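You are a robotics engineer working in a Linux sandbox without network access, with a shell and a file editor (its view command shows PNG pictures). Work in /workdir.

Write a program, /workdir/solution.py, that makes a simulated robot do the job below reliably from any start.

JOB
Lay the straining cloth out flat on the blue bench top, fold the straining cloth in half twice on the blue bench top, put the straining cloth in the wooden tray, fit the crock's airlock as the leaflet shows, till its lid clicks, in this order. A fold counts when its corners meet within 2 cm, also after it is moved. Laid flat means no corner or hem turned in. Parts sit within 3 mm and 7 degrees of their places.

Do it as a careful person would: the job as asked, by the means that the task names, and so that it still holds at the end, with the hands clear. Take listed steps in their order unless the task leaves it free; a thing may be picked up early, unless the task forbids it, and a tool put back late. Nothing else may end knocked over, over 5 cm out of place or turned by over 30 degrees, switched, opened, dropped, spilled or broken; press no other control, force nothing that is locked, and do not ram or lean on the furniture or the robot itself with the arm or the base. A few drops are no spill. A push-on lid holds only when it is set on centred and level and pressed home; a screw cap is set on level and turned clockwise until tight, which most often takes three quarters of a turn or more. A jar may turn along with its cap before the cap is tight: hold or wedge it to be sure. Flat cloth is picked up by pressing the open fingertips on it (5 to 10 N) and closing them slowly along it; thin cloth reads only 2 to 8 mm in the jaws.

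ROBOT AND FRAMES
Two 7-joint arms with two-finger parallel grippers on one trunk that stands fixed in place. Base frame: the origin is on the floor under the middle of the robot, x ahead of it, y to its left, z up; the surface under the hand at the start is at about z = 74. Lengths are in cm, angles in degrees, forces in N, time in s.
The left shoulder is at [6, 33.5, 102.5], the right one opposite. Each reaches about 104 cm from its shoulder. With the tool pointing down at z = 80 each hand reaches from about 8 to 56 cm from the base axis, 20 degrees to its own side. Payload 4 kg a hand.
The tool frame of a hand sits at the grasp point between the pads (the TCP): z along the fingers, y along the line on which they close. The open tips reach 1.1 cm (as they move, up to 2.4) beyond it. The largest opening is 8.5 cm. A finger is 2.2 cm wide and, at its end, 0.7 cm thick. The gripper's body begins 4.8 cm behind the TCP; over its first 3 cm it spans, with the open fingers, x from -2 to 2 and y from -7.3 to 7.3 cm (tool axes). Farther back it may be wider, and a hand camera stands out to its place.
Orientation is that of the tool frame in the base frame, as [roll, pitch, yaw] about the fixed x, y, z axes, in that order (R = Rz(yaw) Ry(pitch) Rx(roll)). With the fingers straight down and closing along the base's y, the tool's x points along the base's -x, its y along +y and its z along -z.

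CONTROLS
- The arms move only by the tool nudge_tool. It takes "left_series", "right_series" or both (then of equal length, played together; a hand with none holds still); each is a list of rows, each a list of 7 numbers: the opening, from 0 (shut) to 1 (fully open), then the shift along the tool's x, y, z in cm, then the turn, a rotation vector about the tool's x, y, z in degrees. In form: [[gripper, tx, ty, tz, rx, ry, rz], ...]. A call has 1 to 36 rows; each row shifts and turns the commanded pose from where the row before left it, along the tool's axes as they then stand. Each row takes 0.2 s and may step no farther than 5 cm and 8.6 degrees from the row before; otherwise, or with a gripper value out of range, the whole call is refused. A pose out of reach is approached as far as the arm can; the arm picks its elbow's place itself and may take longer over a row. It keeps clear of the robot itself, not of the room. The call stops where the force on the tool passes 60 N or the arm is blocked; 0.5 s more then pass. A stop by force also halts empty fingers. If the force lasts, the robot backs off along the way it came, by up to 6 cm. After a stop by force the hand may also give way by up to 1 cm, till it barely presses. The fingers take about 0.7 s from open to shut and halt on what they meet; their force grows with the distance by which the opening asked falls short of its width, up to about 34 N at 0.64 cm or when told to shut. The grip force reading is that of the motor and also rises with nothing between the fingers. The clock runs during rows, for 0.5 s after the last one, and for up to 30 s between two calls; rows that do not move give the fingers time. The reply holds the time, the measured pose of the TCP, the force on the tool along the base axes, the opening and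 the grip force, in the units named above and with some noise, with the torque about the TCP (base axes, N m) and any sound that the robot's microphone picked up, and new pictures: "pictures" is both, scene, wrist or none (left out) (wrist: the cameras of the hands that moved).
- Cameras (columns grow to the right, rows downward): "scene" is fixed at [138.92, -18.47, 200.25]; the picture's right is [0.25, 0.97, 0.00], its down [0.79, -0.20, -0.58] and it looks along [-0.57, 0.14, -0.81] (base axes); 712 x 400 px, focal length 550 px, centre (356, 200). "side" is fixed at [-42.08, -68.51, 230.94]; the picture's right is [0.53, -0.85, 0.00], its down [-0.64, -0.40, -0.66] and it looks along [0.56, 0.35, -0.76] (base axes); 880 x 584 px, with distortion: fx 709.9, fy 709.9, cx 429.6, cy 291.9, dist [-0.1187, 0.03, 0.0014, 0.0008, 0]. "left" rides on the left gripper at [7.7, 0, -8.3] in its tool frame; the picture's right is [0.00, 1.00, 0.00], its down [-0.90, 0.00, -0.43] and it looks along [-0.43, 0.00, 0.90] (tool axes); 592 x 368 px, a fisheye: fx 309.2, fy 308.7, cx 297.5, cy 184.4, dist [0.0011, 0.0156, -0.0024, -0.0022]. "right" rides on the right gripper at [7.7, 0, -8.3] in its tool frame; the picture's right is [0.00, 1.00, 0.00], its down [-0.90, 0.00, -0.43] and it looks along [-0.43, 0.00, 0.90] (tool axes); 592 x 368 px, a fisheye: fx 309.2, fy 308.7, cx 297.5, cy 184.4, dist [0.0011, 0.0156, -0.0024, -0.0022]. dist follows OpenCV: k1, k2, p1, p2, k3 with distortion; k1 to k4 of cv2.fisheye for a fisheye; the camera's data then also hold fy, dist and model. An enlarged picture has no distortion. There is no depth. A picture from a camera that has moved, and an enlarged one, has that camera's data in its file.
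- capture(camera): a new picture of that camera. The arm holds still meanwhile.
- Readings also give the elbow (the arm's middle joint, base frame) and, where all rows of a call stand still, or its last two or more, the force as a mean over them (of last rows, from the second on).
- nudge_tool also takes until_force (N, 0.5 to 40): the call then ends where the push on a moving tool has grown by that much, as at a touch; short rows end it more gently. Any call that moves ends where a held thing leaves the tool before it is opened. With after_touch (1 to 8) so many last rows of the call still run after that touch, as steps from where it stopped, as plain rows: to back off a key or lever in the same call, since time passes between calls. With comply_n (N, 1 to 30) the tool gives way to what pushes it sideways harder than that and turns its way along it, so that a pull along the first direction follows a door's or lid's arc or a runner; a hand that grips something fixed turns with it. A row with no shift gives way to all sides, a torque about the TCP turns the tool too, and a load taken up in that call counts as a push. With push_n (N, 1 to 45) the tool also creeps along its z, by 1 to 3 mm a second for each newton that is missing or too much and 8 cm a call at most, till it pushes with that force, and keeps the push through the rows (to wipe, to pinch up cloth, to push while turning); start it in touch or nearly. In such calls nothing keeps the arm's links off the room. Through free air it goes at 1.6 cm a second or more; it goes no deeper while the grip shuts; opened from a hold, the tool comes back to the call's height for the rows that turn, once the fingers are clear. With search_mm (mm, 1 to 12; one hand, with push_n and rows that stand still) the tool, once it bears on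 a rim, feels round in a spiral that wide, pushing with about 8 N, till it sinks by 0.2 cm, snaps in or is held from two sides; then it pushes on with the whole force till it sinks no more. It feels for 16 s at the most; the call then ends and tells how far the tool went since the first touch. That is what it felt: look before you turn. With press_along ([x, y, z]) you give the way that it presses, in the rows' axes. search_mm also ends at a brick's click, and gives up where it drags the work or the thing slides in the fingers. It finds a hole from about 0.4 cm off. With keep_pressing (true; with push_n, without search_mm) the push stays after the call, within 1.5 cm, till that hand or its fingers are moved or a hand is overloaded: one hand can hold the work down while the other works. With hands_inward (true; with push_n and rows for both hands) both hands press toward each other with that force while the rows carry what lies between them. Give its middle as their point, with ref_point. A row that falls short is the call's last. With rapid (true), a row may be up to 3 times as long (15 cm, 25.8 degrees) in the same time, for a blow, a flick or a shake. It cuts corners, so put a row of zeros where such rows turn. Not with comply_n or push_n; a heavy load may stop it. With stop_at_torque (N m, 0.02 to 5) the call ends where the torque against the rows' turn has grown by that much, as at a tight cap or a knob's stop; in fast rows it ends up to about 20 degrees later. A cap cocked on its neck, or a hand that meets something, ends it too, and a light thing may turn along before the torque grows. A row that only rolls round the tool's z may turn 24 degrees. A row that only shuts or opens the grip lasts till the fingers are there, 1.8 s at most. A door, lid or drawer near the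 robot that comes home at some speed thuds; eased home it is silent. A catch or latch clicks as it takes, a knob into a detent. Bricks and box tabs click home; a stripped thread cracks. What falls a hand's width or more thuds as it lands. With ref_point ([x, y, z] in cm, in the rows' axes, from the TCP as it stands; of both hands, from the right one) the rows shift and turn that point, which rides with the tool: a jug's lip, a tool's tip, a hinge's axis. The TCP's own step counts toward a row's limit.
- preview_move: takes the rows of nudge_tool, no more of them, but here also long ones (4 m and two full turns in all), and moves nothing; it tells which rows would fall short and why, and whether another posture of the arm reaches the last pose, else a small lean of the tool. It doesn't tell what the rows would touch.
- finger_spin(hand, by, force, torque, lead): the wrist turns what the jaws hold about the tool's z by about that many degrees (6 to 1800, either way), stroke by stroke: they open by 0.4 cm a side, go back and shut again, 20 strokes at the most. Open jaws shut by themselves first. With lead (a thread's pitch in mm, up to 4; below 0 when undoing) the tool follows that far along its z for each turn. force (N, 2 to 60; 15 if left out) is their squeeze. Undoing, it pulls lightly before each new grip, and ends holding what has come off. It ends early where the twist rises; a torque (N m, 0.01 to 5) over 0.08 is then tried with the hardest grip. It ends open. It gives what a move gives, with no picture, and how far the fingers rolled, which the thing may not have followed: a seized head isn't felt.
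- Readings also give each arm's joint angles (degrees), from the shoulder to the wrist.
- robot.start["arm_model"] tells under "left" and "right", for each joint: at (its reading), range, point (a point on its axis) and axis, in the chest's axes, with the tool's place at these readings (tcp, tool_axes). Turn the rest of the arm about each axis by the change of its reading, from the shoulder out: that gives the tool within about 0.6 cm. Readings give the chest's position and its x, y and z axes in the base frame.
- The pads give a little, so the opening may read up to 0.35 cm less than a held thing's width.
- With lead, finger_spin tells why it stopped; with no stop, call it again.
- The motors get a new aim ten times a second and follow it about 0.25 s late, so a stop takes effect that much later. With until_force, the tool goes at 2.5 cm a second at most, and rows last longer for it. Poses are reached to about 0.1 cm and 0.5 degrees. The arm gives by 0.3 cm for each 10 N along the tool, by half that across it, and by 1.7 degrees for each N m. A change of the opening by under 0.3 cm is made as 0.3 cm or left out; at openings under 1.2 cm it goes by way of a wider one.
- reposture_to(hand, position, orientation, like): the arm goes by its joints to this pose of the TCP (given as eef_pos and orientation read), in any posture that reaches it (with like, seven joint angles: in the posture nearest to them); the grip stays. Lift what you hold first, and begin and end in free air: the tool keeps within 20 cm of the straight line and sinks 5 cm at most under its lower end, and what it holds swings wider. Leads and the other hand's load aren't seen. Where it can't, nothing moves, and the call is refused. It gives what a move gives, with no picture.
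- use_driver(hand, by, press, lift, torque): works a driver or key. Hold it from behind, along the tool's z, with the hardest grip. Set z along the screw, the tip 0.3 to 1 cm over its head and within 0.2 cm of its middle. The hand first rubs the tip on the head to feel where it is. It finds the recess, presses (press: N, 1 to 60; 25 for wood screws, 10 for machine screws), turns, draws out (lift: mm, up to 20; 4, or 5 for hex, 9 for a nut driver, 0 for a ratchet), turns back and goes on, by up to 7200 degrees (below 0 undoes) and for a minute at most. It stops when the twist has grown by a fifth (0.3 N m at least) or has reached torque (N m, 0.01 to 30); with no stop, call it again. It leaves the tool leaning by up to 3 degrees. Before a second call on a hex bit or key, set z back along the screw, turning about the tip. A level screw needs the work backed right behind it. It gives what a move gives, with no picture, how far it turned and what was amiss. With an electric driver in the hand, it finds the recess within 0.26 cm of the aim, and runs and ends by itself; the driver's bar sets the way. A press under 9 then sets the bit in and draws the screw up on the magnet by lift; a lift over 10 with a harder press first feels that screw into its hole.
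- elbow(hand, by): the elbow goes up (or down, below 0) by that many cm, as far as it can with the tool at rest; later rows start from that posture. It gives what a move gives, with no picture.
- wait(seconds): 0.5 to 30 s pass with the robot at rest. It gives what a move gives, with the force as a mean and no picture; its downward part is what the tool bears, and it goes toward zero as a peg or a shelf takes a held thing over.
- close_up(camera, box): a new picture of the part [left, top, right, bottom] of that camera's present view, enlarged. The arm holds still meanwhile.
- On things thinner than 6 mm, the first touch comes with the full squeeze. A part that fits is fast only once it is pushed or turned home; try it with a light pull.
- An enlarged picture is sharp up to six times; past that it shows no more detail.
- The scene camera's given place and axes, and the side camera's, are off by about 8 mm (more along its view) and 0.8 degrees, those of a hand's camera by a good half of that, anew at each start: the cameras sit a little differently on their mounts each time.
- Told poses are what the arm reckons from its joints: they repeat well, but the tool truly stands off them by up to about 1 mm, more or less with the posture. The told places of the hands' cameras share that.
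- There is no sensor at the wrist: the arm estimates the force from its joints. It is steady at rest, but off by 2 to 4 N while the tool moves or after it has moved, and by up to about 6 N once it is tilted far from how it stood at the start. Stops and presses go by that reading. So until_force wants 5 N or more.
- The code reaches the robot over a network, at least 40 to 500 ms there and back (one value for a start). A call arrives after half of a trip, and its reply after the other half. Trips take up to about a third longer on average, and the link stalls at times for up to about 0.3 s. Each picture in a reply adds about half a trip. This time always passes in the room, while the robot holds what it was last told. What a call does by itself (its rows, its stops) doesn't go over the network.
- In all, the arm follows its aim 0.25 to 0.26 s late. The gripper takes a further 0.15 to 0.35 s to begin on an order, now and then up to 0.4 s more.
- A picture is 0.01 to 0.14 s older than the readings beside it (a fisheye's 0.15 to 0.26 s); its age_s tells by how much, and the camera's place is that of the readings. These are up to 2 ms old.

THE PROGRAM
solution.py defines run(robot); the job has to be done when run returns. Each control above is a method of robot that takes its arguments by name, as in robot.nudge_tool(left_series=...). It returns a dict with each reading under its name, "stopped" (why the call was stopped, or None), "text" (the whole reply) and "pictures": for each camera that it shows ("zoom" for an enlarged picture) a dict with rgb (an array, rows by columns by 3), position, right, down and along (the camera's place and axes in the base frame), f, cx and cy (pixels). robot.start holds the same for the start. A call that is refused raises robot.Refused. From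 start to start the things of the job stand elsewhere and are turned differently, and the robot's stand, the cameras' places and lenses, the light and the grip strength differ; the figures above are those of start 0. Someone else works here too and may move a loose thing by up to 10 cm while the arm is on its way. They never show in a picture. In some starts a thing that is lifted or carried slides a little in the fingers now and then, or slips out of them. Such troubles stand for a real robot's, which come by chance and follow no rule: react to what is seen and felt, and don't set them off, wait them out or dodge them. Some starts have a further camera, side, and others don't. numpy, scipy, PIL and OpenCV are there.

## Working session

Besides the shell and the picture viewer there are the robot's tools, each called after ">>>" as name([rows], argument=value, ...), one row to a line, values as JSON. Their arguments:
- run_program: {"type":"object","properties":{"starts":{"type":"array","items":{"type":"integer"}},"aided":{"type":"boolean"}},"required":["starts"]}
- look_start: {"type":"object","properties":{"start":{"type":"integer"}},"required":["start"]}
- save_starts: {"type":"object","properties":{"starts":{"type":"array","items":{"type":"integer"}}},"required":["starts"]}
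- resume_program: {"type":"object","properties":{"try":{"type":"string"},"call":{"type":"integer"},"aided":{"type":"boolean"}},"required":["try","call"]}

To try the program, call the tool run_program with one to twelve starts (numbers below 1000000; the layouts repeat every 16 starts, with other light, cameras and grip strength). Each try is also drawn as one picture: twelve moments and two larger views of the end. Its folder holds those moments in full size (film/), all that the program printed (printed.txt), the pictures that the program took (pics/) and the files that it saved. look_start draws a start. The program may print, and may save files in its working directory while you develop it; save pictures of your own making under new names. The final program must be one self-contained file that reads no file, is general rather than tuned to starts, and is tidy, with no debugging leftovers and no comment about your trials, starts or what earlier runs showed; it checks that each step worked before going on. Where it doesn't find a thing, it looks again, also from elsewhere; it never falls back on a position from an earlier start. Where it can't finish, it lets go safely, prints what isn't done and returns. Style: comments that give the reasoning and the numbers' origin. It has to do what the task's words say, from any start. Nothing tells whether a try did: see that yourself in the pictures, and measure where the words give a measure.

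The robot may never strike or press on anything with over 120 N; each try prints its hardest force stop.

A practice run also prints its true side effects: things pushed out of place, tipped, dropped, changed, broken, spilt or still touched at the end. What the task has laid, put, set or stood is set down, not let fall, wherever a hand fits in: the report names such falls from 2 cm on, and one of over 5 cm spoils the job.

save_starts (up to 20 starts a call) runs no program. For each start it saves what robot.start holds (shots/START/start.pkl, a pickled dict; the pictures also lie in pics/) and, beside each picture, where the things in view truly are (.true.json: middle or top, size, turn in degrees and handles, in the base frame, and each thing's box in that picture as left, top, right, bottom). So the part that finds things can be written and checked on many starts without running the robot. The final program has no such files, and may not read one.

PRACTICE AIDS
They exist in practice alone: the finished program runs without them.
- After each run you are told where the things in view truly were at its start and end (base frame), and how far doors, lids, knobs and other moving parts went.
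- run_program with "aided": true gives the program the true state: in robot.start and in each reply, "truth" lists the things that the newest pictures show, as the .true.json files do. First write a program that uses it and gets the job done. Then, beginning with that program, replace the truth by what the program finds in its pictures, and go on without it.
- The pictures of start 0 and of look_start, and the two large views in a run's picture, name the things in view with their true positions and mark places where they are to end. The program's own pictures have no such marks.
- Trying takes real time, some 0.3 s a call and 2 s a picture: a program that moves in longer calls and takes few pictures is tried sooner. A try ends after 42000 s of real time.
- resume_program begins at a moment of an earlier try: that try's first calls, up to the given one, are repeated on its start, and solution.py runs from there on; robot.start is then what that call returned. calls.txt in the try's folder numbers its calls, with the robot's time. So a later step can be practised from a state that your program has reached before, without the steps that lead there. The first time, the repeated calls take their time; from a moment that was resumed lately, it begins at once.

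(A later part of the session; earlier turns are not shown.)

>>> run_program(starts=[2,7,12,9,14,5,4,51,55,1,6,13], aided=true)

```text
start 2: the program ran to its end; ended at 583 s after 281 calls; force stops 0; side effects: none; picture: runs/021_start2/film.png
truly, at the start (base frame, cm): straining cloth middle [54.4, -10.2, 76.0], its own corners [[45.7, -6.3, 74.1], [44.2, -15.3, 77.3], [58.0, -20.3, 74.1], [63.6, 2.7, 74.1]], 29% lying open; blue bench top top [72.0, -4.9, 74.0], turned -90.0 degrees; wooden tray top [60.4, -44.0, 74.4], turned -63.0 degrees; cider crock middle [74.3, 15.8, 81.6], turned 157.0 degrees; green neck ring middle [55.9, 20.1, 74.5], turned 99.0 degrees; rubber bung middle [60.6, 29.5, 75.4], turned -63.0 degrees; airlock cup middle [50.2, 14.8, 75.7], turned 83.0 degrees; yellow float middle [64.0, 35.2, 76.0], turned 131.0 degrees; red airlock lid middle [62.7, 42.4, 75.1], turned -14.0 degrees; drilled block middle [45.5, 36.1, 75.5], turned -90.0 degrees
truly, at the end (base frame, cm): straining cloth middle [61.4, -44.2, 74.8], its own corners [[65.0, -32.4, 74.7], [65.5, -32.0, 74.5], [64.6, -32.7, 74.9], [64.1, -32.7, 74.8]], 27% lying open; blue bench top top [72.0, -4.9, 74.0], turned -90.0 degrees; wooden tray top [60.8, -44.2, 74.4], turned -62.0 degrees; cider crock middle [74.3, 15.8, 81.6], turned 157.0 degrees; green neck ring middle [55.9, 20.1, 74.5], turned 99.0 degrees; rubber bung middle [60.6, 29.5, 75.4], turned -63.0 degrees; airlock cup middle [50.2, 14.8, 75.7], turned 83.0 degrees; yellow float middle [64.0, 35.2, 76.0], turned 131.0 degrees; red airlock lid middle [62.7, 42.4, 75.1], turned -14.0 degrees; drilled block middle [45.5, 36.1, 75.5], turned -90.0 degrees; wooden tray middle [60.8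, -44.2, 75.7], turned -62.0 degrees

start 7: the program ran to its end; ended at 496 s after 230 calls; force stops 0; side effects: none; picture: runs/021_start7/film.png
truly, at the start (base frame, cm): straining cloth middle [58.1, 9.5, 76.1], its own corners [[50.3, 13.6, 74.1], [47.1, 5.1, 75.0], [62.4, -2.1, 74.1], [58.1, 13.5, 77.2]], 24% lying open; blue bench top top [77.0, 5.1, 74.0], turned -90.0 degrees; wooden tray top [70.4, -31.6, 74.4], turned -63.0 degrees; cider crock middle [70.5, 38.8, 81.6], turned -137.0 degrees; green neck ring middle [56.1, 38.1, 74.5], turned 173.0 degrees; rubber bung middle [54.9, 57.5, 75.4], turned 16.0 degrees; airlock cup middle [55.3, 25.8, 75.7], turned -164.0 degrees; yellow float middle [57.1, 21.6, 76.0], turned 119.0 degrees; red airlock lid middle [67.2, 55.2, 75.1], turned -23.0 degrees; drilled block middle [50.5, 46.1, 75.5], turned -90.0 degrees
truly, at the end (base frame, cm): straining cloth middle [73.6, -29.8, 75.0], its own corners [[78.0, -17.6, 74.7], [76.5, -18.3, 74.9], [76.0, -18.3, 74.7], [77.8, -17.8, 74.9]], 26% lying open; blue bench top top [77.0, 5.1, 74.0], turned -90.0 degrees; wooden tray top [70.7, -31.8, 74.4], turned -63.0 degrees; cider crock middle [70.5, 38.8, 81.6], turned -137.0 degrees; green neck ring middle [56.1, 38.1, 74.5], turned 173.0 degrees; rubber bung middle [54.9, 57.5, 75.4], turned 16.0 degrees; airlock cup middle [55.3, 25.8, 75.7], turned -164.0 degrees; yellow float middle [57.1, 21.6, 76.0], turned 119.0 degrees; red airlock lid middle [67.2, 55.2, 75.1], turned -23.0 degrees; drilled block middle [50.5, 46.1, 75.5], turned -90.0 degrees; wooden tray middle [70.7, -31.8, 75.7], turned -63.0 degrees

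start 12: the program ran to its end; ended at 646 s after 318 calls; force stops 0; side effects: straining cloth on the floor; picture: runs/021_start12/film.png
truly, at the start (base frame, cm): straining cloth middle [65.4, -8.4, 76.0], its own corners [[58.0, -1.4, 74.1], [53.0, -10.4, 75.5], [65.7, -21.6, 74.1], [77.4, -1.4, 74.1]], 29% lying open; blue bench top top [77.0, -9.9, 74.0], turned -90.0 degrees; wooden tray top [73.8, -43.1, 74.4], turned -89.0 degrees; cider crock middle [72.3, 18.3, 81.6], turned -85.0 degrees; green neck ring middle [58.4, 27.7, 74.5], turned -6.0 degrees; rubber bung middle [59.2, 17.2, 75.4], turned 114.0 degrees; airlock cup middle [71.9, 37.9, 77.5], turned 16.0 degrees; yellow float middle [47.8, 37.1, 76.0], turned 102.0 degrees; red airlock lid middle [60.5, 44.2, 75.1], turned 139.0 degrees; drilled block middle [50.5, 31.1, 75.5], turned -90.0 degrees
truly, at the end (base frame, cm): straining cloth middle [44.6, -23.5, 1.3], its own corners [[36.3, -13.6, 0.1], [37.8, -14.7, 0.1], [35.1, -16.7, 0.4], [41.6, -15.8, 0.6]], 22% lying open; blue bench top top [77.0, -9.9, 74.0], turned -90.0 degrees; wooden tray top [74.4, -42.8, 74.4], turned -89.0 degrees; cider crock middle [72.3, 18.3, 81.6], turned -85.0 degrees; green neck ring middle [58.4, 27.7, 74.5], turned -6.0 degrees; rubber bung middle [59.2, 17.2, 75.4], turned 114.0 degrees; airlock cup middle [71.9, 37.9, 77.5], turned 16.0 degrees; yellow float middle [47.8, 37.1, 76.0], turned 102.0 degrees; red airlock lid middle [60.5, 44.2, 75.1], turned 139.0 degrees; drilled block middle [50.5, 31.1, 75.5], turned -90.0 degrees; wooden tray middle [74.4, -42.8, 75.7], turned -89.0 degrees

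start 9: the program ran to its end; ended at 684 s after 301 calls; force stops 0; side effects: none; picture: runs/021_start9/film.png
truly, at the start (base frame, cm): straining cloth middle [62.7, -8.9, 75.9], its own corners [[54.6, -5.9, 74.1], [53.5, -15.1, 75.2], [69.6, -15.1, 74.1], [62.3, -5.8, 77.5]], 25% lying open; blue bench top top [72.0, -9.9, 74.0], turned -90.0 degrees; wooden tray top [64.2, -51.4, 74.4], turned -71.0 degrees; cider crock middle [73.4, 18.1, 81.6], turned 141.0 degrees; green neck ring middle [61.3, 39.7, 74.5], turned -101.0 degrees; rubber bung middle [56.4, 29.4, 75.4], turned -124.0 degrees; airlock cup middle [72.1, 35.0, 77.5], turned -158.0 degrees; yellow float middle [40.8, 22.2, 76.0], turned 87.0 degrees; red airlock lid middle [60.4, 19.6, 75.1], turned -32.0 degrees; drilled block middle [45.5, 31.1, 75.5], turned -90.0 degrees
truly, at the end (base frame, cm): straining cloth middle [68.2, -17.4, 74.8], its own corners [[74.7, -8.0, 74.9], [75.5, -8.8, 75.2], [77.0, -7.5, 74.6], [77.0, -7.9, 74.9]], 26% lying open; blue bench top top [72.0, -9.9, 74.0], turned -90.0 degrees; wooden tray top [68.4, -17.2, 74.4], turned -90.0 degrees; cider crock middle [73.4, 18.1, 81.6], turned 141.0 degrees; green neck ring middle [61.3, 39.7, 74.5], turned -101.0 degrees; rubber bung middle [56.4, 29.4, 75.4], turned -124.0 degrees; airlock cup middle [72.1, 35.0, 77.5], turned -158.0 degrees; yellow float middle [40.8, 22.2, 76.0], turned 87.0 degrees; red airlock lid middle [60.4, 19.6, 75.1], turned -32.0 degrees; wooden tray middle [68.4, -17.2, 75.7], turned -90.0 degrees; drilled block middle [45.5, 31.1, 75.5], turned -90.0 degrees

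start 14: the program ran to its end; ended at 670 s after 315 calls; force stops 0; side effects: none; picture: runs/021_start14/film.png
truly, at the start (base frame, cm): straining cloth middle [58.0, -6.4, 76.0], its own corners [[55.2, 2.0, 74.1], [47.2, -4.5, 74.3], [55.0, -16.2, 74.1], [63.0, -7.8, 80.3]], 24% lying open; blue bench top top [77.0, -4.9, 74.0], turned -90.0 degrees; wooden tray top [70.7, -47.9, 74.4], turned -100.0 degrees; cider crock middle [68.7, 12.4, 81.6], turned 54.0 degrees; green neck ring middle [67.8, 36.2, 74.5], turned -94.0 degrees; rubber bung middle [49.8, 49.2, 75.4], turned -130.0 degrees; airlock cup middle [50.2, 23.8, 77.5], turned -27.0 degrees; yellow float middle [68.2, 42.7, 76.0], turned 22.0 degrees; red airlock lid middle [62.8, 27.1, 75.1], turned 17.0 degrees; drilled block middle [50.5, 36.1, 75.5], turned -90.0 degrees
truly, at the end (base frame, cm): straining cloth middle [72.8, -25.4, 75.2], its own corners [[83.3, -15.8, 77.0], [60.9, -13.4, 75.1], [63.9, -21.3, 74.2], [68.8, -21.9, 75.2]], 32% lying open; blue bench top top [77.0, -4.9, 74.0], turned -90.0 degrees; wooden tray top [71.2, -47.8, 74.4], turned -100.0 degrees; cider crock middle [68.7, 12.4, 81.6], turned 54.0 degrees; green neck ring middle [67.8, 36.2, 74.5], turned -94.0 degrees; airlock cup middle [50.2, 23.8, 77.5], turned -27.0 degrees; yellow float middle [68.2, 42.7, 76.0], turned 22.0 degrees; red airlock lid middle [62.8, 27.1, 75.1], turned 17.0 degrees; drilled block middle [50.5, 36.1, 75.5], turned -90.0 degrees; wooden tray middle [71.2, -47.8, 75.7], turned -100.0 degrees

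start 5: the program ran to its end; ended at 592 s after 275 calls; force stops 0; side effects: none; picture: runs/021_start5/film.png
truly, at the start (base frame, cm): straining cloth middle [53.7, -0.9, 75.8], its own corners [[45.0, 3.2, 74.1], [43.0, -6.2, 76.1], [56.5, -12.4, 74.1], [65.0, 12.4, 74.1]], 32% lying open; blue bench top top [72.0, 0.1, 74.0], turned -90.0 degrees; wooden tray top [58.2, -33.1, 74.4], turned -102.0 degrees; cider crock middle [69.8, 44.1, 81.6], turned 91.0 degrees; green neck ring middle [49.8, 29.3, 74.5], turned 175.0 degrees; rubber bung middle [58.3, 52.4, 75.4], turned 16.0 degrees; airlock cup middle [66.3, 14.4, 77.5], turned 80.0 degrees; yellow float middle [69.4, 24.7, 76.0], turned 40.0 degrees; red airlock lid middle [52.3, 22.2, 75.1], turned -99.0 degrees; drilled block middle [45.5, 41.1, 75.5], turned -90.0 degrees; wooden tray middle [58.2, -33.1, 75.7], turned -102.0 degrees
truly, at the end (base frame, cm): straining cloth middle [59.8, -33.1, 75.1], its own corners [[70.1, -26.3, 75.3], [69.5, -26.0, 74.8], [68.8, -26.4, 76.8], [68.6, -26.3, 76.1]], 26% lying open; blue bench top top [72.0, 0.1, 74.0], turned -90.0 degrees; wooden tray top [58.7, -33.0, 74.4], turned -101.0 degrees; cider crock middle [69.8, 44.1, 81.6], turned 91.0 degrees; green neck ring middle [49.8, 29.3, 74.5], turned 175.0 degrees; rubber bung middle [58.3, 52.4, 75.4], turned 16.0 degrees; airlock cup middle [66.3, 14.4, 77.5], turned 80.0 degrees; yellow float middle [69.4, 24.7, 76.0], turned 40.0 degrees; red airlock lid middle [52.3, 22.2, 75.1], turned -99.0 degrees; drilled block middle [45.5, 41.1, 75.5], turned -90.0 degrees; wooden tray middle [58.7, -33.0, 75.7], turned -101.0 degrees

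start 4: the program ran to its end; ended at 448 s after 226 calls; force stops 0; side effects: none; picture: runs/021_start4/film.png
truly, at the start (base frame, cm): straining cloth middle [55.4, 0.8, 75.9], its own corners [[48.2, 7.1, 74.1], [43.9, -2.7, 75.1], [55.7, -9.5, 74.1], [66.9, 6.8, 74.1]], 29% lying open; blue bench top top [72.0, 0.1, 74.0], turned -90.0 degrees; wooden tray top [57.8, -32.9, 74.4], turned -94.0 degrees; cider crock middle [73.3, 20.7, 81.6], turned 149.0 degrees; green neck ring middle [50.2, 16.3, 74.5], turned -139.0 degrees; rubber bung middle [69.1, 45.4, 75.4], turned -175.0 degrees; airlock cup middle [59.9, 31.8, 77.5], turned -69.0 degrees; yellow float middle [58.6, 25.2, 76.0], turned -151.0 degrees; red airlock lid middle [56.1, 43.5, 75.1], turned -17.0 degrees; drilled block middle [45.5, 41.1, 75.5], turned -90.0 degrees; wooden tray middle [57.8, -32.9, 75.7], turned -94.0 degrees
truly, at the end (base frame, cm): straining cloth middle [58.4, -32.5, 74.8], its own corners [[68.6, -24.7, 74.5], [66.8, -24.1, 75.0], [66.9, -24.4, 74.8], [68.3, -24.3, 74.5]], 27% lying open; blue bench top top [72.0, 0.1, 74.0], turned -90.0 degrees; wooden tray top [58.4, -33.2, 74.4], turned -93.0 degrees; cider crock middle [73.3, 20.7, 81.6], turned 149.0 degrees; green neck ring middle [50.2, 16.3, 74.5], turned -139.0 degrees; rubber bung middle [69.1, 45.4, 75.4], turned -175.0 degrees; airlock cup middle [59.9, 31.8, 77.5], turned -69.0 degrees; yellow float middle [58.6, 25.2, 76.0], turned -151.0 degrees; red airlock lid middle [56.1, 43.5, 75.1], turned -17.0 degrees; drilled block middle [45.5, 41.1, 75.5], turned -90.0 degrees; wooden tray middle [58.4, -33.2, 75.7], turned -93.0 degrees

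start 51: the program ran to its end; ended at 572 s after 296 calls; force stops 0; side effects: none; picture: runs/021_start51/film.png
truly, at the start (base frame, cm): straining cloth middle [57.8, -1.9, 76.2], its own corners [[50.2, 4.1, 74.1], [47.2, -5.3, 76.2], [59.1, -11.5, 74.1], [57.9, 4.8, 76.3]], 23% lying open; blue bench top top [72.0, -4.9, 74.0], turned -90.0 degrees; wooden tray top [62.3, -39.1, 74.4], turned -114.0 degrees; cider crock middle [71.4, 21.3, 81.6], turned -75.0 degrees; green neck ring middle [47.1, 11.1, 74.5], turned 108.0 degrees; rubber bung middle [60.1, 36.0, 75.4], turned -54.0 degrees; airlock cup middle [64.5, 46.6, 77.5], turned 21.0 degrees; yellow float middle [51.4, 26.3, 76.0], turned -74.0 degrees; red airlock lid middle [53.3, 46.1, 75.1], turned -59.0 degrees; drilled block middle [45.5, 36.1, 75.5], turned -90.0 degrees
truly, at the end (base frame, cm): straining cloth middle [62.8, -39.1, 74.7], its own corners [[74.8, -35.1, 74.6], [74.1, -34.6, 74.9], [73.8, -34.4, 75.1], [75.2, -35.5, 74.5]], 27% lying open; blue bench top top [72.0, -4.9, 74.0], turned -90.0 degrees; wooden tray top [62.1, -39.5, 74.4], turned -114.0 degrees; cider crock middle [71.4, 21.3, 81.6], turned -75.0 degrees; green neck ring middle [47.1, 11.1, 74.5], turned 108.0 degrees; rubber bung middle [60.1, 36.0, 75.4], turned -54.0 degrees; airlock cup middle [64.5, 46.6, 77.5], turned 21.0 degrees; yellow float middle [51.4, 26.3, 76.0], turned -74.0 degrees; red airlock lid middle [53.3, 46.1, 75.1], turned -59.0 degrees; drilled block middle [45.5, 36.1, 75.5], turned -90.0 degrees; wooden tray middle [62.1, -39.5, 75.7], turned -114.0 degrees

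start 55: the program ran to its end; ended at 519 s after 265 calls; force stops 0; side effects: none; picture: runs/021_start55/film.png
truly, at the start (base frame, cm): straining cloth middle [58.1, 9.5, 76.1], its own corners [[50.3, 13.6, 74.1], [47.1, 5.1, 75.0], [62.4, -2.1, 74.1], [58.1, 13.5, 77.2]], 24% lying open; blue bench top top [77.0, 5.1, 74.0], turned -90.0 degrees; wooden tray top [70.4, -31.6, 74.4], turned -63.0 degrees; cider crock middle [70.5, 38.8, 81.6], turned -137.0 degrees; green neck ring middle [56.1, 38.1, 74.5], turned 173.0 degrees; rubber bung middle [54.9, 57.5, 75.4], turned 16.0 degrees; airlock cup middle [55.3, 25.8, 75.7], turned -164.0 degrees; yellow float middle [57.1, 21.6, 76.0], turned 119.0 degrees; red airlock lid middle [67.2, 55.2, 75.1], turned -23.0 degrees; drilled block middle [50.5, 46.1, 75.5], turned -90.0 degrees; wooden tray middle [70.4, -31.6, 75.7], turned -63.0 degrees
truly, at the end (base frame, cm): straining cloth middle [71.7, -31.4, 74.8], its own corners [[75.5, -18.7, 74.7], [76.1, -21.1, 74.9], [75.3, -21.2, 75.0], [76.3, -18.6, 74.6]], 28% lying open; blue bench top top [77.0, 5.1, 74.0], turned -90.0 degrees; wooden tray top [70.8, -31.6, 74.4], turned -63.0 degrees; cider crock middle [70.5, 38.8, 81.6], turned -137.0 degrees; green neck ring middle [56.1, 38.1, 74.5], turned 173.0 degrees; rubber bung middle [54.9, 57.5, 75.4], turned 16.0 degrees; airlock cup middle [55.3, 25.8, 75.7], turned -164.0 degrees; yellow float middle [57.1, 21.6, 76.0], turned 119.0 degrees; red airlock lid middle [67.2, 55.2, 75.1], turned -23.0 degrees; drilled block middle [50.5, 46.1, 75.5], turned -90.0 degrees; wooden tray middle [70.8, -31.6, 75.7], turned -63.0 degrees

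start 1: the program ran to its end; ended at 504 s after 248 calls; force stops 0; side effects: none; picture: runs/021_start1/film.png
truly, at the start (base frame, cm): straining cloth middle [52.8, -3.6, 75.9], its own corners [[45.9, 2.5, 74.1], [41.3, -6.2, 75.3], [51.2, -14.3, 74.3], [64.1, 1.9, 74.1]], 31% lying open; blue bench top top [67.0, 0.1, 74.0], turned -90.0 degrees; wooden tray top [57.0, -36.4, 74.4], turned -85.0 degrees; cider crock middle [70.9, 22.9, 81.6], turned -161.0 degrees; green neck ring middle [51.2, 27.7, 74.5], turned -45.0 degrees; rubber bung middle [59.1, 35.7, 75.4], turned -117.0 degrees; airlock cup middle [47.7, 14.1, 77.5], turned 168.0 degrees; yellow float middle [46.6, 36.5, 76.0], turned 124.0 degrees; red airlock lid middle [62.7, 49.5, 75.1], turned 82.0 degrees; drilled block middle [40.5, 41.1, 75.5], turned -90.0 degrees
truly, at the end (base frame, cm): straining cloth middle [58.6, -36.8, 75.1], its own corners [[65.9, -27.6, 74.5], [66.0, -28.1, 75.0], [65.5, -27.8, 74.9], [66.4, -27.8, 74.5]], 25% lying open; blue bench top top [67.0, 0.1, 74.0], turned -90.0 degrees; wooden tray top [57.4, -37.1, 74.4], turned -85.0 degrees; cider crock middle [70.9, 22.9, 81.6], turned -161.0 degrees; green neck ring middle [51.2, 27.7, 74.5], turned -45.0 degrees; rubber bung middle [59.1, 35.7, 75.4], turned -117.0 degrees; airlock cup middle [47.7, 14.1, 77.5], turned 168.0 degrees; yellow float middle [46.6, 36.5, 76.0], turned 124.0 degrees; red airlock lid middle [62.7, 49.5, 75.1], turned 82.0 degrees; wooden tray middle [57.4, -37.1, 75.7], turned -85.0 degrees; drilled block middle [40.5, 41.1, 75.5], turned -90.0 degrees

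start 6: the program ran to its end; ended at 483 s after 246 calls; force stops 0; side effects: none; picture: runs/021_start6/film.png
truly, at the start (base frame, cm): straining cloth middle [53.9, -1.6, 76.0], its own corners [[45.5, 1.9, 74.1], [44.0, -8.4, 75.9], [57.1, -10.2, 74.2], [64.2, 11.7, 74.1]], 28% lying open; blue bench top top [67.0, 0.1, 74.0], turned -90.0 degrees; wooden tray top [58.8, -30.5, 74.4], turned -84.0 degrees; cider crock middle [63.5, 31.7, 81.6], turned -44.0 degrees; green neck ring middle [36.4, 32.9, 74.5], turned -104.0 degrees; rubber bung middle [34.9, 20.5, 75.4], turned 149.0 degrees; airlock cup middle [44.6, 32.6, 77.5], turned 96.0 degrees; yellow float middle [37.0, 25.7, 76.0], turned -63.0 degrees; red airlock lid middle [47.3, 14.7, 75.1], turned 80.0 degrees; wooden tray middle [58.8, -30.5, 75.7], turned -84.0 degrees; drilled block middle [40.5, 41.1, 75.5], turned -90.0 degrees
truly, at the end (base frame, cm): straining cloth middle [62.1, -30.4, 74.8], its own corners [[68.0, -20.0, 74.8], [68.4, -20.1, 75.0], [69.4, -19.7, 74.5], [69.3, -20.0, 74.7]], 27% lying open; blue bench top top [67.0, 0.1, 74.0], turned -90.0 degrees; wooden tray top [59.2, -30.6, 74.4], turned -83.0 degrees; cider crock middle [63.5, 31.7, 81.6], turned -44.0 degrees; green neck ring middle [36.4, 32.9, 74.5], turned -104.0 degrees; rubber bung middle [34.9, 20.5, 75.4], turned 149.0 degrees; airlock cup middle [44.6, 32.6, 77.5], turned 96.0 degrees; yellow float middle [37.0, 25.7, 76.0], turned -63.0 degrees; red airlock lid middle [47.3, 14.7, 75.1], turned 80.0 degrees; wooden tray middle [59.2, -30.6, 75.7], turned -83.0 degrees; drilled block middle [40.5, 41.1, 75.5], turned -90.0 degrees; airlock leaflet middle [88.2, 38.5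, 87.3], turned -85.0 degrees

start 13: the program ran to its end; ended at 563 s after 285 calls; force stops 0; side effects: none; picture: runs/021_start13/film.png
truly, at the start (base frame, cm): straining cloth middle [49.6, -8.1, 76.0], its own corners [[42.3, -3.0, 74.1], [39.2, -12.9, 74.6], [50.9, -17.3, 74.1], [59.8, -2.0, 74.1]], 26% lying open; blue bench top top [67.0, -4.9, 74.0], turned -90.0 degrees; wooden tray top [62.3, -40.5, 74.4], turned -105.0 degrees; cider crock middle [67.6, 15.7, 81.6], turned -119.0 degrees; green neck ring middle [52.9, 8.3, 74.5], turned -54.0 degrees; rubber bung middle [36.0, 28.5, 75.4], turned -149.0 degrees; airlock cup middle [57.7, 29.1, 77.5], turned -47.0 degrees; yellow float middle [58.7, 52.3, 76.0], turned -109.0 degrees; red airlock lid middle [49.8, 30.2, 75.1], turned 48.0 degrees; drilled block middle [40.5, 36.1, 75.5], turned -90.0 degrees
truly, at the end (base frame, cm): straining cloth middle [62.6, -40.6, 74.8], its own corners [[73.0, -32.6, 75.0], [73.2, -32.5, 74.5], [71.1, -32.5, 75.2], [70.8, -32.2, 75.1]], 27% lying open; blue bench top top [67.0, -4.9, 74.0], turned -90.0 degrees; wooden tray top [62.3, -41.0, 74.4], turned -104.0 degrees; cider crock middle [67.6, 15.7, 81.6], turned -119.0 degrees; green neck ring middle [52.9, 8.3, 74.5], turned -54.0 degrees; rubber bung middle [36.0, 28.5, 75.4], turned -149.0 degrees; airlock cup middle [57.7, 29.1, 77.5], turned -47.0 degrees; yellow float middle [58.7, 52.3, 76.0], turned -109.0 degrees; red airlock lid middle [49.8, 30.2, 75.1], turned 48.0 degrees; drilled block middle [40.5, 36.1, 75.5], turned -90.0 degrees; wooden tray middle [62.3, -41.0, 75.7], turned -104.0 degrees; airlock leaflet middle [87.6, 29.4, 87.3], turned -93.0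 degrees
```

```bash
cd /workdir; python3 t27.py 021 2 7 12 9 14 5 4 51 55 1 6 13 | grep -v -E ' (half|hung) ' | cut -c1-175
```

```text
== 2
 #153 t323 down   peek<let_go_of_faces<fold          pairs 4.0 4.9 [[66.0,-9.0,3.7],[67.3,-7.8,0.1],[67.9,-47.1,0.1],[66.3,-46.4,4.7]]
 #155 t327 free   peek<let_go_of_faces<fold          pairs 0.6 1.0 [[67.5,-8.6,0.2],[67.3,-8.0,0.1],[68.0,-47.1,0.2],[67.1,-47.6,0.2]]
 #165 t360 slid   peek<slide<quarter_turn            pairs 0.4 0.9 [[40.5,-11.4,0.3],[40.4,-11.1,0.1],[78.7,-9.7,0.2],[79.0,-10.5,0.2]]
 #188 t403 faced  peek<take_corners<fold             pairs 0.3 0.6 [[35.4,-11.7,1.2],[35.4,-11.4,1.2],[73.9,-11.0,0.1],[73.9,-11.6,0.3]]
 #190 t405 pulled peek<fold<fold_twice               pairs 0.2 0.7 [[33.1,-12.0,2.1],[33.1,-11.8,2.1],[72.0,-11.3,0.1],[72.1,-12.0,0.3]]
 #202 t422 down   peek<let_go_of_faces<fold          max 5.0 [[70.3,-12.3,4.4],[70.7,-12.4,4.8],[72.0,-11.3,0.1],[72.1,-12.0,0.3]]
 #206 t430 free   peek<let_go_of_faces<fold          max 1.5 [[71.8,-10.7,0.3],[71.7,-10.5,0.4],[72.0,-11.3,0.1],[72.1,-11.9,0.2]]
 #217 t459 slid   peek<slide<quarter_turn            max 1.7 [[40.4,-9.7,0.3],[40.2,-9.7,0.5],[41.2,-9.6,0.1],[41.8,-9.4,0.2]]
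 #248 t519 faced  peek<take_corners<put_in_tray      max 1.7 [[33.9,-9.9,1.7],[33.6,-10.0,1.8],[34.7,-9.8,1.5],[35.3,-9.6,1.7]]
 #257 t536 down   peek<let_go_of_faces<put_in_tray   max 1.3 [[74.4,-12.4,6.9],[74.7,-12.5,7.1],[74.1,-12.5,6.8],[73.6,-12.1,6.6]]
 #261 t543 free   peek<let_go_of_faces<put_in_tray   max 1.6 [[76.6,-9.6,0.7],[77.2,-9.5,0.5],[76.1,-9.8,0.9],[75.6,-9.5,0.8]]
 #267 t553 seen   enlarged<check_in_tray<put_in_tray max 1.6 [[76.6,-9.6,0.7],[77.2,-9.5,0.5],[76.1,-9.8,0.9],[75.6,-9.5,0.8]]
== 7
 #103 t218 down   peek<let_go_of_faces<fold          pairs 4.4 4.6 [[77.3,8.6,0.1],[77.7,-26.1,0.1],[75.7,-25.3,4.2],[75.7,7.2,4.0]]
 #105 t222 free   peek<let_go_of_faces<fold          pairs 0.1 0.8 [[77.3,8.6,0.1],[77.7,-26.1,0.1],[77.6,-26.1,0.2],[77.8,8.0,0.2]]
 #114 t252 slid   peek<slide<quarter_turn            pairs 0.2 0.7 [[46.7,8.1,0.1],[80.7,8.2,0.1],[80.7,8.2,0.3],[47.2,8.6,0.2]]
 #136 t294 faced  peek<take_corners<fold             pairs 0.2 0.5 [[40.4,8.2,1.5],[74.6,8.3,0.1],[74.6,8.3,0.3],[40.8,8.5,1.7]]
 #138 t297 pulled peek<fold<fold_twice               pairs 0.2 0.5 [[38.2,7.9,2.4],[72.3,8.2,0.1],[72.3,8.2,0.3],[38.6,8.2,2.6]]
 #149 t312 down   peek<let_go_of_faces<fold          max 5.3 [[71.7,6.9,5.1],[72.4,8.2,0.1],[72.4,8.2,0.3],[70.8,7.5,5.1]]
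 #153 t320 free   peek<let_go_of_faces<fold          max 1.0 [[72.2,8.9,0.4],[72.4,8.2,0.1],[72.4,8.2,0.3],[72.0,9.1,0.3]]
 #162 t348 slid   peek<slide<quarter_turn            max 1.0 [[44.3,5.0,0.5],[45.1,5.4,0.1],[45.1,5.4,0.3],[44.2,4.9,0.3]]
 #196 t419 faced  peek<take_corners<put_in_tray      max 1.3 [[39.1,5.2,2.1],[40.3,5.6,1.8],[40.2,5.6,2.0],[39.2,5.3,1.9]]
 #204 t438 down   peek<let_go_of_faces<put_in_tray   max 1.2 [[82.0,4.0,7.0],[81.2,4.1,6.7],[81.0,4.4,6.5],[81.8,4.0,7.0]]
 #208 t446 free   peek<let_go_of_faces<put_in_tray   max 2.1 [[86.3,7.1,0.5],[85.8,7.0,2.3],[85.2,7.3,2.2],[87.1,6.8,1.5]]
 #213 t457 seen   enlarged<check_in_tray<put_in_tray max 2.1 [[86.3,7.1,0.5],[85.8,7.0,2.3],[85.2,7.3,2.2],[87.1,6.8,1.5]]
== 12
 #141 t280 down   peek<let_go_of_faces<fold          pairs 4.1 4.7 [[75.0,-8.7,4.3],[75.1,-41.3,4.3],[77.3,-41.9,0.9],[77.0,-7.7,0.2]]
 #143 t284 free   peek<let_go_of_faces<fold          pairs 0.3 0.4 [[77.2,-7.7,0.3],[77.6,-41.9,0.7],[77.3,-42.0,0.5],[77.0,-7.7,0.1]]
 #153 t316 slid   peek<slide<quarter_turn            pairs 0.1 0.4 [[45.8,-9.7,0.2],[79.1,-7.1,0.4],[79.3,-7.4,0.2],[45.8,-9.8,0.1]]
 #183 t378 faced  peek<take_corners<fold             pairs 0.2 0.4 [[40.6,-10.1,1.7],[74.4,-9.8,0.4],[74.6,-10.1,0.3],[40.6,-10.2,1.5]]
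 #185 t381 pulled peek<fold<fold_twice               pairs 0.2 0.2 [[38.3,-10.6,2.6],[72.2,-10.3,0.4],[72.3,-10.5,0.3],[38.2,-10.7,2.5]]
 #197 t395 down   peek<let_go_of_faces<fold          max 5.5 [[70.0,-10.5,5.3],[72.2,-10.3,0.4],[72.3,-10.5,0.3],[70.6,-10.9,5.3]]
 #201 t402 free   peek<let_go_of_faces<fold          max 2.4 [[73.7,-8.6,0.1],[72.3,-10.3,0.2],[72.3,-10.5,0.1],[73.0,-8.8,0.3]]
 #210 t430 slid   peek<slide<quarter_turn            max 2.3 [[44.2,-9.2,0.1],[45.7,-10.8,0.2],[46.0,-10.7,0.1],[44.3,-9.9,0.3]]
 #241 t491 faced  peek<take_corners<put_in_tray      max 2.4 [[39.8,-8.9,2.0],[41.2,-10.5,1.3],[41.4,-10.5,1.3],[39.8,-9.5,2.0]]
 #250 t509 down   peek<let_go_of_faces<put_in_tray   max 2.0 [[81.0,-11.3,6.3],[81.2,-12.1,4.5],[81.1,-12.0,4.5],[81.4,-11.4,6.2]]
 #254 t517 free   peek<let_go_of_faces<put_in_tray   max 3.1 [[85.7,-8.6,2.7],[84.7,-9.9,1.9],[84.3,-9.7,2.0],[87.4,-9.3,1.8]]
 #260 t527 seen   enlarged<check_in_tray<put_in_tray max 3.1 [[85.7,-8.6,2.7],[84.7,-9.9,1.9],[84.3,-9.7,2.0],[87.4,-9.3,1.8]]
== 9
 #175 t396 down   peek<let_go_of_faces<fold          pairs 3.6 4.9 [[65.9,-45.4,4.7],[67.5,-46.1,0.1],[67.6,-7.0,0.6],[66.3,-8.0,3.8]]
 #177 t400 free   peek<let_go_of_faces<fold          pairs 0.5 1.1 [[66.8,-46.5,0.9],[67.5,-46.1,0.1],[67.6,-7.1,0.7],[67.8,-7.6,0.8]]
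 #187 t434 slid   peek<slide<quarter_turn            pairs 0.2 0.9 [[79.7,-8.3,0.6],[79.3,-7.7,0.1],[41.0,-10.5,0.7],[41.0,-10.6,0.9]]
 #209 t479 faced  peek<take_corners<fold             pairs 0.2 0.9 [[74.3,-10.6,0.6],[74.0,-9.9,0.1],[35.4,-11.0,1.2],[35.5,-10.9,1.4]]
 #211 t482 pulled peek<fold<fold_twice               pairs 0.3 0.9 [[72.2,-11.2,0.6],[71.9,-10.5,0.1],[33.1,-11.6,2.1],[33.2,-11.4,2.3]]
 #223 t501 down   peek<let_go_of_faces<fold          max 4.9 [[72.2,-11.2,0.6],[71.9,-10.5,0.1],[70.9,-11.5,4.8],[70.3,-11.0,4.6]]
 #227 t509 free   peek<let_go_of_faces<fold          max 2.4 [[72.3,-11.2,0.3],[71.9,-10.5,0.1],[71.9,-9.2,0.5],[71.8,-8.9,0.4]]
 #236 t539 slid   peek<slide<quarter_turn            max 2.4 [[42.1,-9.3,0.3],[41.3,-9.6,0.1],[39.9,-9.6,0.6],[39.7,-9.6,0.4]]
 #282 t639 faced  peek<take_corners<put_in_tray      max 2.3 [[36.7,-10.5,1.9],[36.1,-10.9,1.7],[34.6,-10.7,2.1],[34.4,-10.8,1.8]]
 #290 t658 down   peek<let_go_of_faces<put_in_tray   max 2.6 [[72.4,-10.1,5.7],[73.5,-10.9,6.1],[74.3,-10.7,7.0],[74.4,-11.1,7.0]]
 #294 t667 free   peek<let_go_of_faces<put_in_tray   max 2.4 [[74.7,-8.0,0.9],[75.5,-8.8,1.2],[77.0,-7.5,0.6],[77.0,-7.9,0.9]]
 #299 t677 seen   enlarged<check_in_tray<put_in_tray max 2.4 [[74.7,-8.0,0.9],[75.5,-8.8,1.2],[77.0,-7.5,0.6],[77.0,-7.9,0.9]]
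== 14
 #136 t268 down   peek<let_go_of_faces<fold          pairs 4.9 5.6 [[75.2,-9.4,4.9],[75.3,-40.2,4.4],[77.1,-42.0,0.2],[77.9,-7.8,0.3]]
 #138 t273 free   peek<let_go_of_faces<fold          pairs 0.2 0.3 [[78.1,-8.0,0.4],[77.2,-42.1,0.3],[77.1,-42.0,0.1],[77.9,-7.8,0.2]]
 #147 t301 slid   peek<slide<quarter_turn            pairs 0.4 0.4 [[44.2,-16.0,0.5],[77.0,-12.5,0.3],[77.2,-12.8,0.2],[44.4,-15.7,0.3]]
 #171 t348 faced  peek<take_corners<fold             pairs 0.4 0.5 [[40.6,-15.8,2.0],[73.6,-14.4,0.3],[73.9,-14.7,0.2],[41.1,-15.6,2.0]]
 #173 t350 pulled peek<fold<fold_twice               pairs 0.4 0.5 [[38.6,-15.5,2.6],[71.9,-15.2,0.3],[72.2,-15.5,0.2],[39.1,-15.4,2.5]]
 #185 t364 down   peek<let_go_of_faces<fold          max 5.8 [[69.9,-15.3,5.3],[72.4,-15.3,0.3],[72.5,-15.6,0.2],[69.8,-15.3,5.3]]
 #189 t372 free   peek<let_go_of_faces<fold          max 3.3 [[74.4,-12.9,0.1],[72.4,-15.3,0.2],[72.5,-15.6,0.1],[72.6,-12.9,0.2]]
== 5
 #151 t328 down   peek<let_go_of_faces<fold          pairs 4.1 4.4 [[66.2,-3.5,4.2],[67.7,-2.7,0.1],[67.5,-41.6,0.2],[66.1,-40.4,3.9]]
 #153 t332 free   peek<let_go_of_faces<fold          pairs 1.1 1.3 [[67.4,-2.7,1.2],[67.7,-2.7,0.1],[67.5,-41.7,0.3],[66.9,-41.3,1.4]]
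 #163 t364 slid   peek<slide<quarter_turn            pairs 1.2 1.5 [[40.6,-4.9,1.2],[40.5,-4.4,0.1],[79.4,-2.0,0.1],[79.1,-2.6,1.4]]
 #186 t409 faced  peek<take_corners<fold             pairs 0.3 1.5 [[35.1,-6.1,1.7],[35.3,-5.9,1.7],[74.1,-4.1,0.1],[73.7,-4.7,1.4]]
 #188 t412 pulled peek<fold<fold_twice               pairs 0.3 1.5 [[32.9,-6.1,2.5],[33.1,-5.9,2.5],[71.9,-4.6,0.1],[71.5,-5.2,1.4]]
 #199 t428 down   peek<let_go_of_faces<fold          max 5.3 [[70.7,-5.5,5.1],[70.6,-5.5,5.2],[71.9,-4.6,0.1],[71.5,-5.2,1.4]]
 #203 t435 free   peek<let_go_of_faces<fold          max 1.4 [[72.2,-3.8,0.2],[71.7,-3.7,0.7],[71.9,-4.6,0.1],[71.8,-5.0,0.3]]
 #212 t464 slid   peek<slide<quarter_turn            max 1.4 [[39.2,-4.4,0.2],[39.1,-4.9,0.6],[40.1,-4.7,0.1],[40.5,-4.8,0.3]]
 #244 t529 faced  peek<take_corners<put_in_tray      max 1.4 [[34.1,-5.3,2.1],[34.0,-5.7,2.1],[35.1,-5.5,1.8],[35.4,-5.6,1.8]]
 #252 t546 down   peek<let_go_of_faces<put_in_tray   max 1.4 [[74.6,-5.8,7.2],[74.8,-6.0,6.8],[74.3,-6.1,6.8],[73.5,-5.8,6.3]]
 #256 t553 free   peek<let_go_of_faces<put_in_tray   max 1.7 [[77.7,-3.5,1.4],[77.1,-3.2,0.8],[76.5,-3.8,2.3],[76.3,-3.7,1.9]]
 #261 t562 seen   enlarged<check_in_tray<put_in_tray max 1.7 [[77.7,-3.5,1.4],[77.1,-3.2,0.8],[76.5,-3.8,2.3],[76.3,-3.7,1.9]]
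== 4
 #103 t198 down   peek<let_go_of_faces<fold          pairs 4.4 4.7 [[72.6,-0.4,0.4],[72.3,-34.7,0.2],[70.7,-33.3,4.0],[71.2,-1.4,4.8]]
 #105 t203 free   peek<let_go_of_faces<fold          pairs 0.2 0.6 [[72.6,-0.3,0.1],[72.3,-34.7,0.2],[72.5,-34.1,0.3],[72.4,-0.2,0.2]]
 #114 t231 slid   peek<slide<quarter_turn            pairs 0.4 0.6 [[40.6,-3.7,0.1],[74.6,-2.4,0.2],[74.0,-2.2,0.3],[40.4,-4.0,0.2]]
 #137 t275 faced  peek<take_corners<fold             pairs 0.5 0.8 [[35.3,-5.2,1.4],[68.1,-4.5,0.2],[67.4,-4.2,0.3],[34.9,-5.5,1.4]]
 #139 t278 pulled peek<fold<fold_twice               pairs 0.4 0.8 [[33.1,-5.2,2.2],[67.3,-4.5,0.2],[66.6,-4.2,0.3],[32.8,-5.4,2.3]]
 #151 t292 down   peek<let_go_of_faces<fold          max 5.0 [[66.2,-5.0,5.0],[67.4,-4.5,0.2],[66.7,-4.2,0.3],[66.0,-4.9,4.8]]
 #155 t299 free   peek<let_go_of_faces<fold          max 2.0 [[66.4,-3.1,1.1],[67.4,-4.5,0.1],[66.7,-4.2,0.3],[66.8,-3.2,1.0]]
 #164 t325 slid   peek<slide<quarter_turn            max 1.8 [[39.1,-6.3,0.9],[40.6,-5.6,0.1],[40.3,-6.2,0.3],[39.3,-5.9,0.8]]
 #194 t384 faced  peek<take_corners<put_in_tray      max 2.2 [[34.2,-7.6,2.0],[36.2,-6.6,2.0],[35.8,-7.2,1.9],[34.7,-7.0,2.1]]
 #203 t402 down   peek<let_go_of_faces<put_in_tray   max 1.8 [[77.1,-7.6,6.8],[75.6,-6.7,6.7],[76.0,-7.1,6.4],[76.7,-7.1,7.1]]
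 #207 t410 free   peek<let_go_of_faces<put_in_tray   max 1.9 [[80.1,-4.8,0.5],[78.3,-4.3,1.0],[78.5,-4.6,0.8],[79.8,-4.4,0.5]]
 #212 t420 seen   enlarged<check_in_tray<put_in_tray max 1.9 [[80.1,-4.8,0.5],[78.3,-4.3,1.0],[78.5,-4.6,0.8],[79.8,-4.4,0.5]]
== 51
 #170 t324 down   peek<let_go_of_faces<fold          pairs 4.3 4.7 [[71.0,-4.8,4.5],[70.6,-37.6,4.3],[72.5,-38.5,0.5],[72.5,-4.0,0.1]]
 #172 t328 free   peek<let_go_of_faces<fold          pairs 0.2 0.5 [[72.5,-4.1,0.3],[72.9,-38.2,0.3],[72.5,-38.5,0.2],[72.6,-4.0,0.1]]
 #181 t355 slid   peek<slide<quarter_turn            pairs 0.3 0.6 [[40.5,-4.4,0.3],[73.8,-3.1,0.2],[74.1,-3.6,0.1],[40.3,-4.3,0.1]]
 #204 t393 faced  peek<take_corners<fold             pairs 0.1 0.5 [[35.7,-4.6,1.5],[69.4,-4.5,0.2],[69.7,-4.9,0.2],[35.7,-4.5,1.4]]
 #206 t394 pulled peek<fold<fold_twice               pairs 0.1 0.6 [[33.4,-5.1,2.4],[67.0,-4.7,0.2],[67.3,-5.2,0.2],[33.3,-5.0,2.4]]
 #217 t407 down   peek<let_go_of_faces<fold          max 4.9 [[65.4,-5.3,4.6],[67.0,-4.7,0.2],[67.3,-5.2,0.1],[66.0,-5.6,4.8]]
 #221 t413 free   peek<let_go_of_faces<fold          max 1.9 [[66.6,-3.9,0.9],[67.0,-4.7,0.1],[67.3,-5.2,0.1],[66.4,-3.8,1.0]]
 #230 t440 slid   peek<slide<quarter_turn            max 1.9 [[38.8,-6.5,0.9],[39.8,-6.1,0.1],[40.2,-5.8,0.1],[38.8,-6.8,1.0]]
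 #263 t512 faced  peek<take_corners<put_in_tray      max 1.8 [[34.3,-6.4,2.0],[35.4,-6.2,2.0],[35.8,-6.0,2.0],[34.2,-6.9,2.0]]
 #272 t527 down   peek<let_go_of_faces<put_in_tray   max 1.4 [[77.1,-7.9,7.2],[76.3,-7.5,6.8],[76.1,-7.4,6.9],[77.3,-8.1,6.9]]
 #276 t534 free   peek<let_go_of_faces<put_in_tray   max 1.8 [[79.9,-5.0,0.6],[79.0,-4.9,0.9],[78.7,-4.9,1.1],[80.4,-5.3,0.5]]
 #282 t544 seen   enlarged<check_in_tray<put_in_tray max 1.8 [[79.9,-5.0,0.6],[79.0,-4.9,0.9],[78.7,-4.9,1.1],[80.4,-5.3,0.5]]
== 55
 #132 t251 down   peek<let_go_of_faces<fold          pairs 4.5 4.9 [[76.2,7.5,4.7],[75.3,-24.9,4.1],[77.1,-25.9,0.1],[77.5,8.4,0.1]]
 #134 t254 free   peek<let_go_of_faces<fold          pairs 0.2 1.0 [[77.6,8.6,0.3],[78.0,-25.6,0.3],[77.1,-25.9,0.1],[77.5,8.4,0.2]]
 #144 t285 slid   peek<slide<quarter_turn            pairs 0.2 1.2 [[46.5,6.8,0.3],[80.5,5.4,0.2],[80.9,4.3,0.1],[46.7,6.8,0.2]]
 #169 t327 faced  peek<take_corners<fold             pairs 0.3 1.2 [[40.3,5.9,1.6],[74.4,5.8,0.2],[74.8,4.7,0.1],[40.6,6.0,1.5]]
 #171 t329 pulled peek<fold<fold_twice               pairs 0.3 1.2 [[37.9,5.5,2.6],[71.9,5.9,0.2],[72.3,4.8,0.1],[38.2,5.6,2.5]]
 #182 t342 down   peek<let_go_of_faces<fold          max 5.2 [[71.6,4.8,5.2],[71.9,5.9,0.2],[72.4,4.8,0.1],[71.6,4.7,5.2]]
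 #186 t348 free   peek<let_go_of_faces<fold          max 1.8 [[73.5,6.2,0.1],[71.9,5.9,0.2],[72.3,4.8,0.1],[73.5,6.1,0.3]]
 #195 t374 slid   peek<slide<quarter_turn            max 2.2 [[44.8,5.4,0.1],[45.0,3.2,0.1],[46.0,3.7,0.1],[44.6,5.2,0.2]]
 #231 t454 faced  peek<take_corners<put_in_tray      max 2.1 [[39.5,4.1,2.0],[39.8,2.2,1.2],[40.8,2.6,1.3],[39.0,3.6,1.9]]
 #239 t469 down   peek<let_go_of_faces<put_in_tray   max 2.1 [[81.9,3.9,6.9],[82.6,2.4,5.6],[82.0,2.8,5.4],[82.6,3.5,7.0]]
 #243 t476 free   peek<let_go_of_faces<put_in_tray   max 2.7 [[85.6,7.0,0.6],[85.1,4.6,0.9],[84.3,5.0,1.0],[86.4,6.7,0.6]]
 #248 t484 seen   enlarged<check_in_tray<put_in_tray max 2.7 [[85.6,7.0,0.6],[85.1,4.6,0.9],[84.3,5.0,1.0],[86.4,6.7,0.6]]
== 1
 #115 t225 down   peek<let_go_of_faces<fold          pairs 3.8 4.5 [[67.2,-2.4,0.3],[67.4,-36.8,0.2],[66.2,-36.0,4.5],[65.7,-3.4,3.7]]
 #117 t229 free   peek<let_go_of_faces<fold          pairs 0.2 0.7 [[67.2,-2.4,0.1],[67.4,-36.8,0.1],[67.4,-37.0,0.2],[67.6,-3.0,0.3]]
 #127 t260 slid   peek<slide<quarter_turn            pairs 0.2 0.7 [[37.1,-1.0,0.1],[71.5,-3.0,0.1],[71.6,-3.1,0.3],[37.7,-0.7,0.3]]
 #150 t301 faced  peek<take_corners<fold             pairs 0.2 0.6 [[30.2,-1.1,1.2],[64.5,-1.3,0.1],[64.6,-1.4,0.2],[30.7,-0.8,1.4]]
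 #152 t303 pulled peek<fold<fold_twice               pairs 0.3 0.7 [[27.8,-1.3,2.0],[62.1,-1.5,0.1],[62.3,-1.6,0.3],[28.4,-1.1,2.2]]
 #163 t316 down   peek<let_go_of_faces<fold          max 4.7 [[61.7,-3.1,4.5],[62.1,-1.5,0.1],[62.2,-1.6,0.3],[60.7,-2.5,4.5]]
 #167 t323 free   peek<let_go_of_faces<fold          max 1.2 [[62.5,-1.3,1.2],[62.1,-1.5,0.1],[62.2,-1.6,0.2],[62.0,-0.8,0.6]]
 #176 t350 slid   peek<slide<quarter_turn            max 1.3 [[36.4,-2.1,1.3],[36.7,-2.6,0.1],[36.7,-2.4,0.2],[35.9,-2.6,0.7]]
 #212 t432 faced  peek<take_corners<put_in_tray      max 0.9 [[29.9,-2.2,1.9],[30.4,-2.5,1.4],[30.5,-2.4,1.6],[29.6,-2.6,1.6]]
 #222 t450 down   peek<let_go_of_faces<put_in_tray   max 1.0 [[72.8,-4.8,6.6],[72.8,-5.4,6.3],[72.3,-5.0,6.2],[73.2,-5.3,6.5]]
 #226 t458 free   peek<let_go_of_faces<put_in_tray   max 1.1 [[74.6,-2.1,0.5],[74.5,-2.5,1.1],[74.0,-2.2,1.0],[75.0,-2.3,0.5]]
 #231 t467 seen   enlarged<check_in_tray<put_in_tray max 1.2 [[74.6,-2.1,0.5],[74.5,-2.5,1.2],[74.0,-2.2,1.1],[75.0,-2.3,0.5]]
== 6
 #117 t231 down   peek<let_go_of_faces<fold          pairs 4.0 4.5 [[61.0,-42.0,4.2],[62.6,-42.7,0.1],[63.0,-3.5,0.3],[61.3,-4.3,3.8]]
 #119 t234 free   peek<let_go_of_faces<fold          pairs 0.2 0.9 [[62.5,-42.7,0.2],[62.6,-42.6,0.1],[63.1,-3.5,0.1],[62.3,-3.2,0.3]]
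 #129 t264 slid   peek<slide<quarter_turn            pairs 0.2 1.0 [[75.0,-3.2,0.3],[75.0,-3.1,0.1],[36.3,-3.8,0.1],[36.0,-4.7,0.3]]
 #152 t306 faced  peek<take_corners<fold             pairs 0.2 0.7 [[69.0,-4.2,0.3],[69.0,-4.1,0.1],[30.6,-4.1,1.5],[30.4,-4.8,1.4]]
 #154 t308 pulled peek<fold<fold_twice               pairs 0.2 0.8 [[67.1,-4.7,0.3],[67.0,-4.6,0.1],[28.4,-4.2,2.4],[28.1,-4.9,2.2]]
 #167 t326 down   peek<let_go_of_faces<fold          max 5.0 [[67.1,-4.7,0.3],[67.0,-4.6,0.1],[66.1,-5.6,4.9],[66.0,-5.9,4.4]]
 #171 t334 free   peek<let_go_of_faces<fold          max 1.0 [[67.1,-4.7,0.3],[67.0,-4.6,0.1],[66.8,-3.7,0.4],[67.1,-4.3,0.4]]
 #180 t359 slid   peek<slide<quarter_turn            max 1.0 [[35.9,-5.5,0.3],[35.7,-5.5,0.1],[34.9,-5.6,0.5],[35.4,-5.4,0.4]]
 #211 t414 faced  peek<take_corners<put_in_tray      max 1.1 [[30.2,-5.6,1.8],[30.1,-5.6,1.7],[29.1,-5.6,2.1],[29.7,-5.4,2.0]]
 #220 t430 down   peek<let_go_of_faces<put_in_tray   max 1.0 [[69.4,-7.6,6.1],[70.0,-8.0,6.2],[70.4,-7.7,6.4],[69.9,-7.5,6.4]]
 #224 t438 free   peek<let_go_of_faces<put_in_tray   max 1.7 [[72.6,-5.4,2.0],[73.0,-5.2,2.4],[73.0,-5.0,0.7],[73.3,-5.4,1.5]]
 #229 t448 seen   enlarged<check_in_tray<put_in_tray max 1.7 [[72.6,-5.4,2.0],[73.0,-5.2,2.4],[73.0,-5.0,0.7],[73.3,-5.4,1.5]]
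== 13
 #161 t320 down   peek<let_go_of_faces<fold          pairs 4.2 4.3 [[61.9,-9.5,4.1],[62.4,-8.2,0.1],[62.4,-47.7,0.1],[61.2,-46.8,4.1]]
 #163 t324 free   peek<let_go_of_faces<fold          pairs 0.2 0.5 [[62.8,-8.5,0.4],[62.4,-8.3,0.1],[62.4,-47.7,0.1],[62.2,-47.8,0.2]]
 #173 t354 slid   peek<slide<quarter_turn            pairs 0.3 0.4 [[35.5,-11.3,0.4],[35.4,-11.6,0.1],[74.2,-9.1,0.1],[74.3,-9.3,0.3]]
 #195 t393 faced  peek<take_corners<fold             pairs 0.3 0.5 [[30.3,-12.5,1.5],[30.2,-12.9,1.3],[69.1,-10.8,0.1],[69.2,-11.0,0.3]]
 #197 t395 pulled peek<fold<fold_twice               pairs 0.3 0.4 [[28.1,-13.0,2.4],[27.9,-13.3,2.2],[67.0,-11.4,0.1],[67.0,-11.6,0.3]]
 #209 t410 down   peek<let_go_of_faces<fold          max 4.9 [[66.5,-11.8,5.0],[67.1,-12.4,4.8],[67.0,-11.4,0.1],[67.1,-11.6,0.2]]
 #213 t416 free   peek<let_go_of_faces<fold          max 1.9 [[67.5,-9.7,0.1],[67.6,-10.1,0.4],[67.0,-11.4,0.1],[67.2,-11.6,0.2]]
 #222 t442 slid   peek<slide<quarter_turn            max 2.0 [[34.0,-10.4,0.1],[34.4,-10.2,0.4],[35.8,-10.9,0.1],[36.0,-10.7,0.2]]
 #253 t503 faced  peek<take_corners<put_in_tray      max 2.2 [[29.4,-10.1,2.1],[29.6,-10.2,2.3],[31.3,-10.7,1.7],[31.5,-10.6,1.8]]
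 #262 t520 down   peek<let_go_of_faces<put_in_tray   max 2.2 [[69.5,-10.9,7.0],[69.3,-10.7,6.9],[68.4,-11.1,6.1],[67.7,-10.9,5.8]]
 #266 t527 free   peek<let_go_of_faces<put_in_tray   max 2.4 [[71.3,-7.9,1.0],[71.4,-7.8,0.5],[69.5,-8.3,1.2],[69.1,-8.2,1.1]]
 #271 t535 seen   enlarged<check_in_tray<put_in_tray max 2.4 [[71.3,-7.9,1.0],[71.4,-7.8,0.5],[69.5,-8.3,1.2],[69.1,-8.2,1.1]]
```

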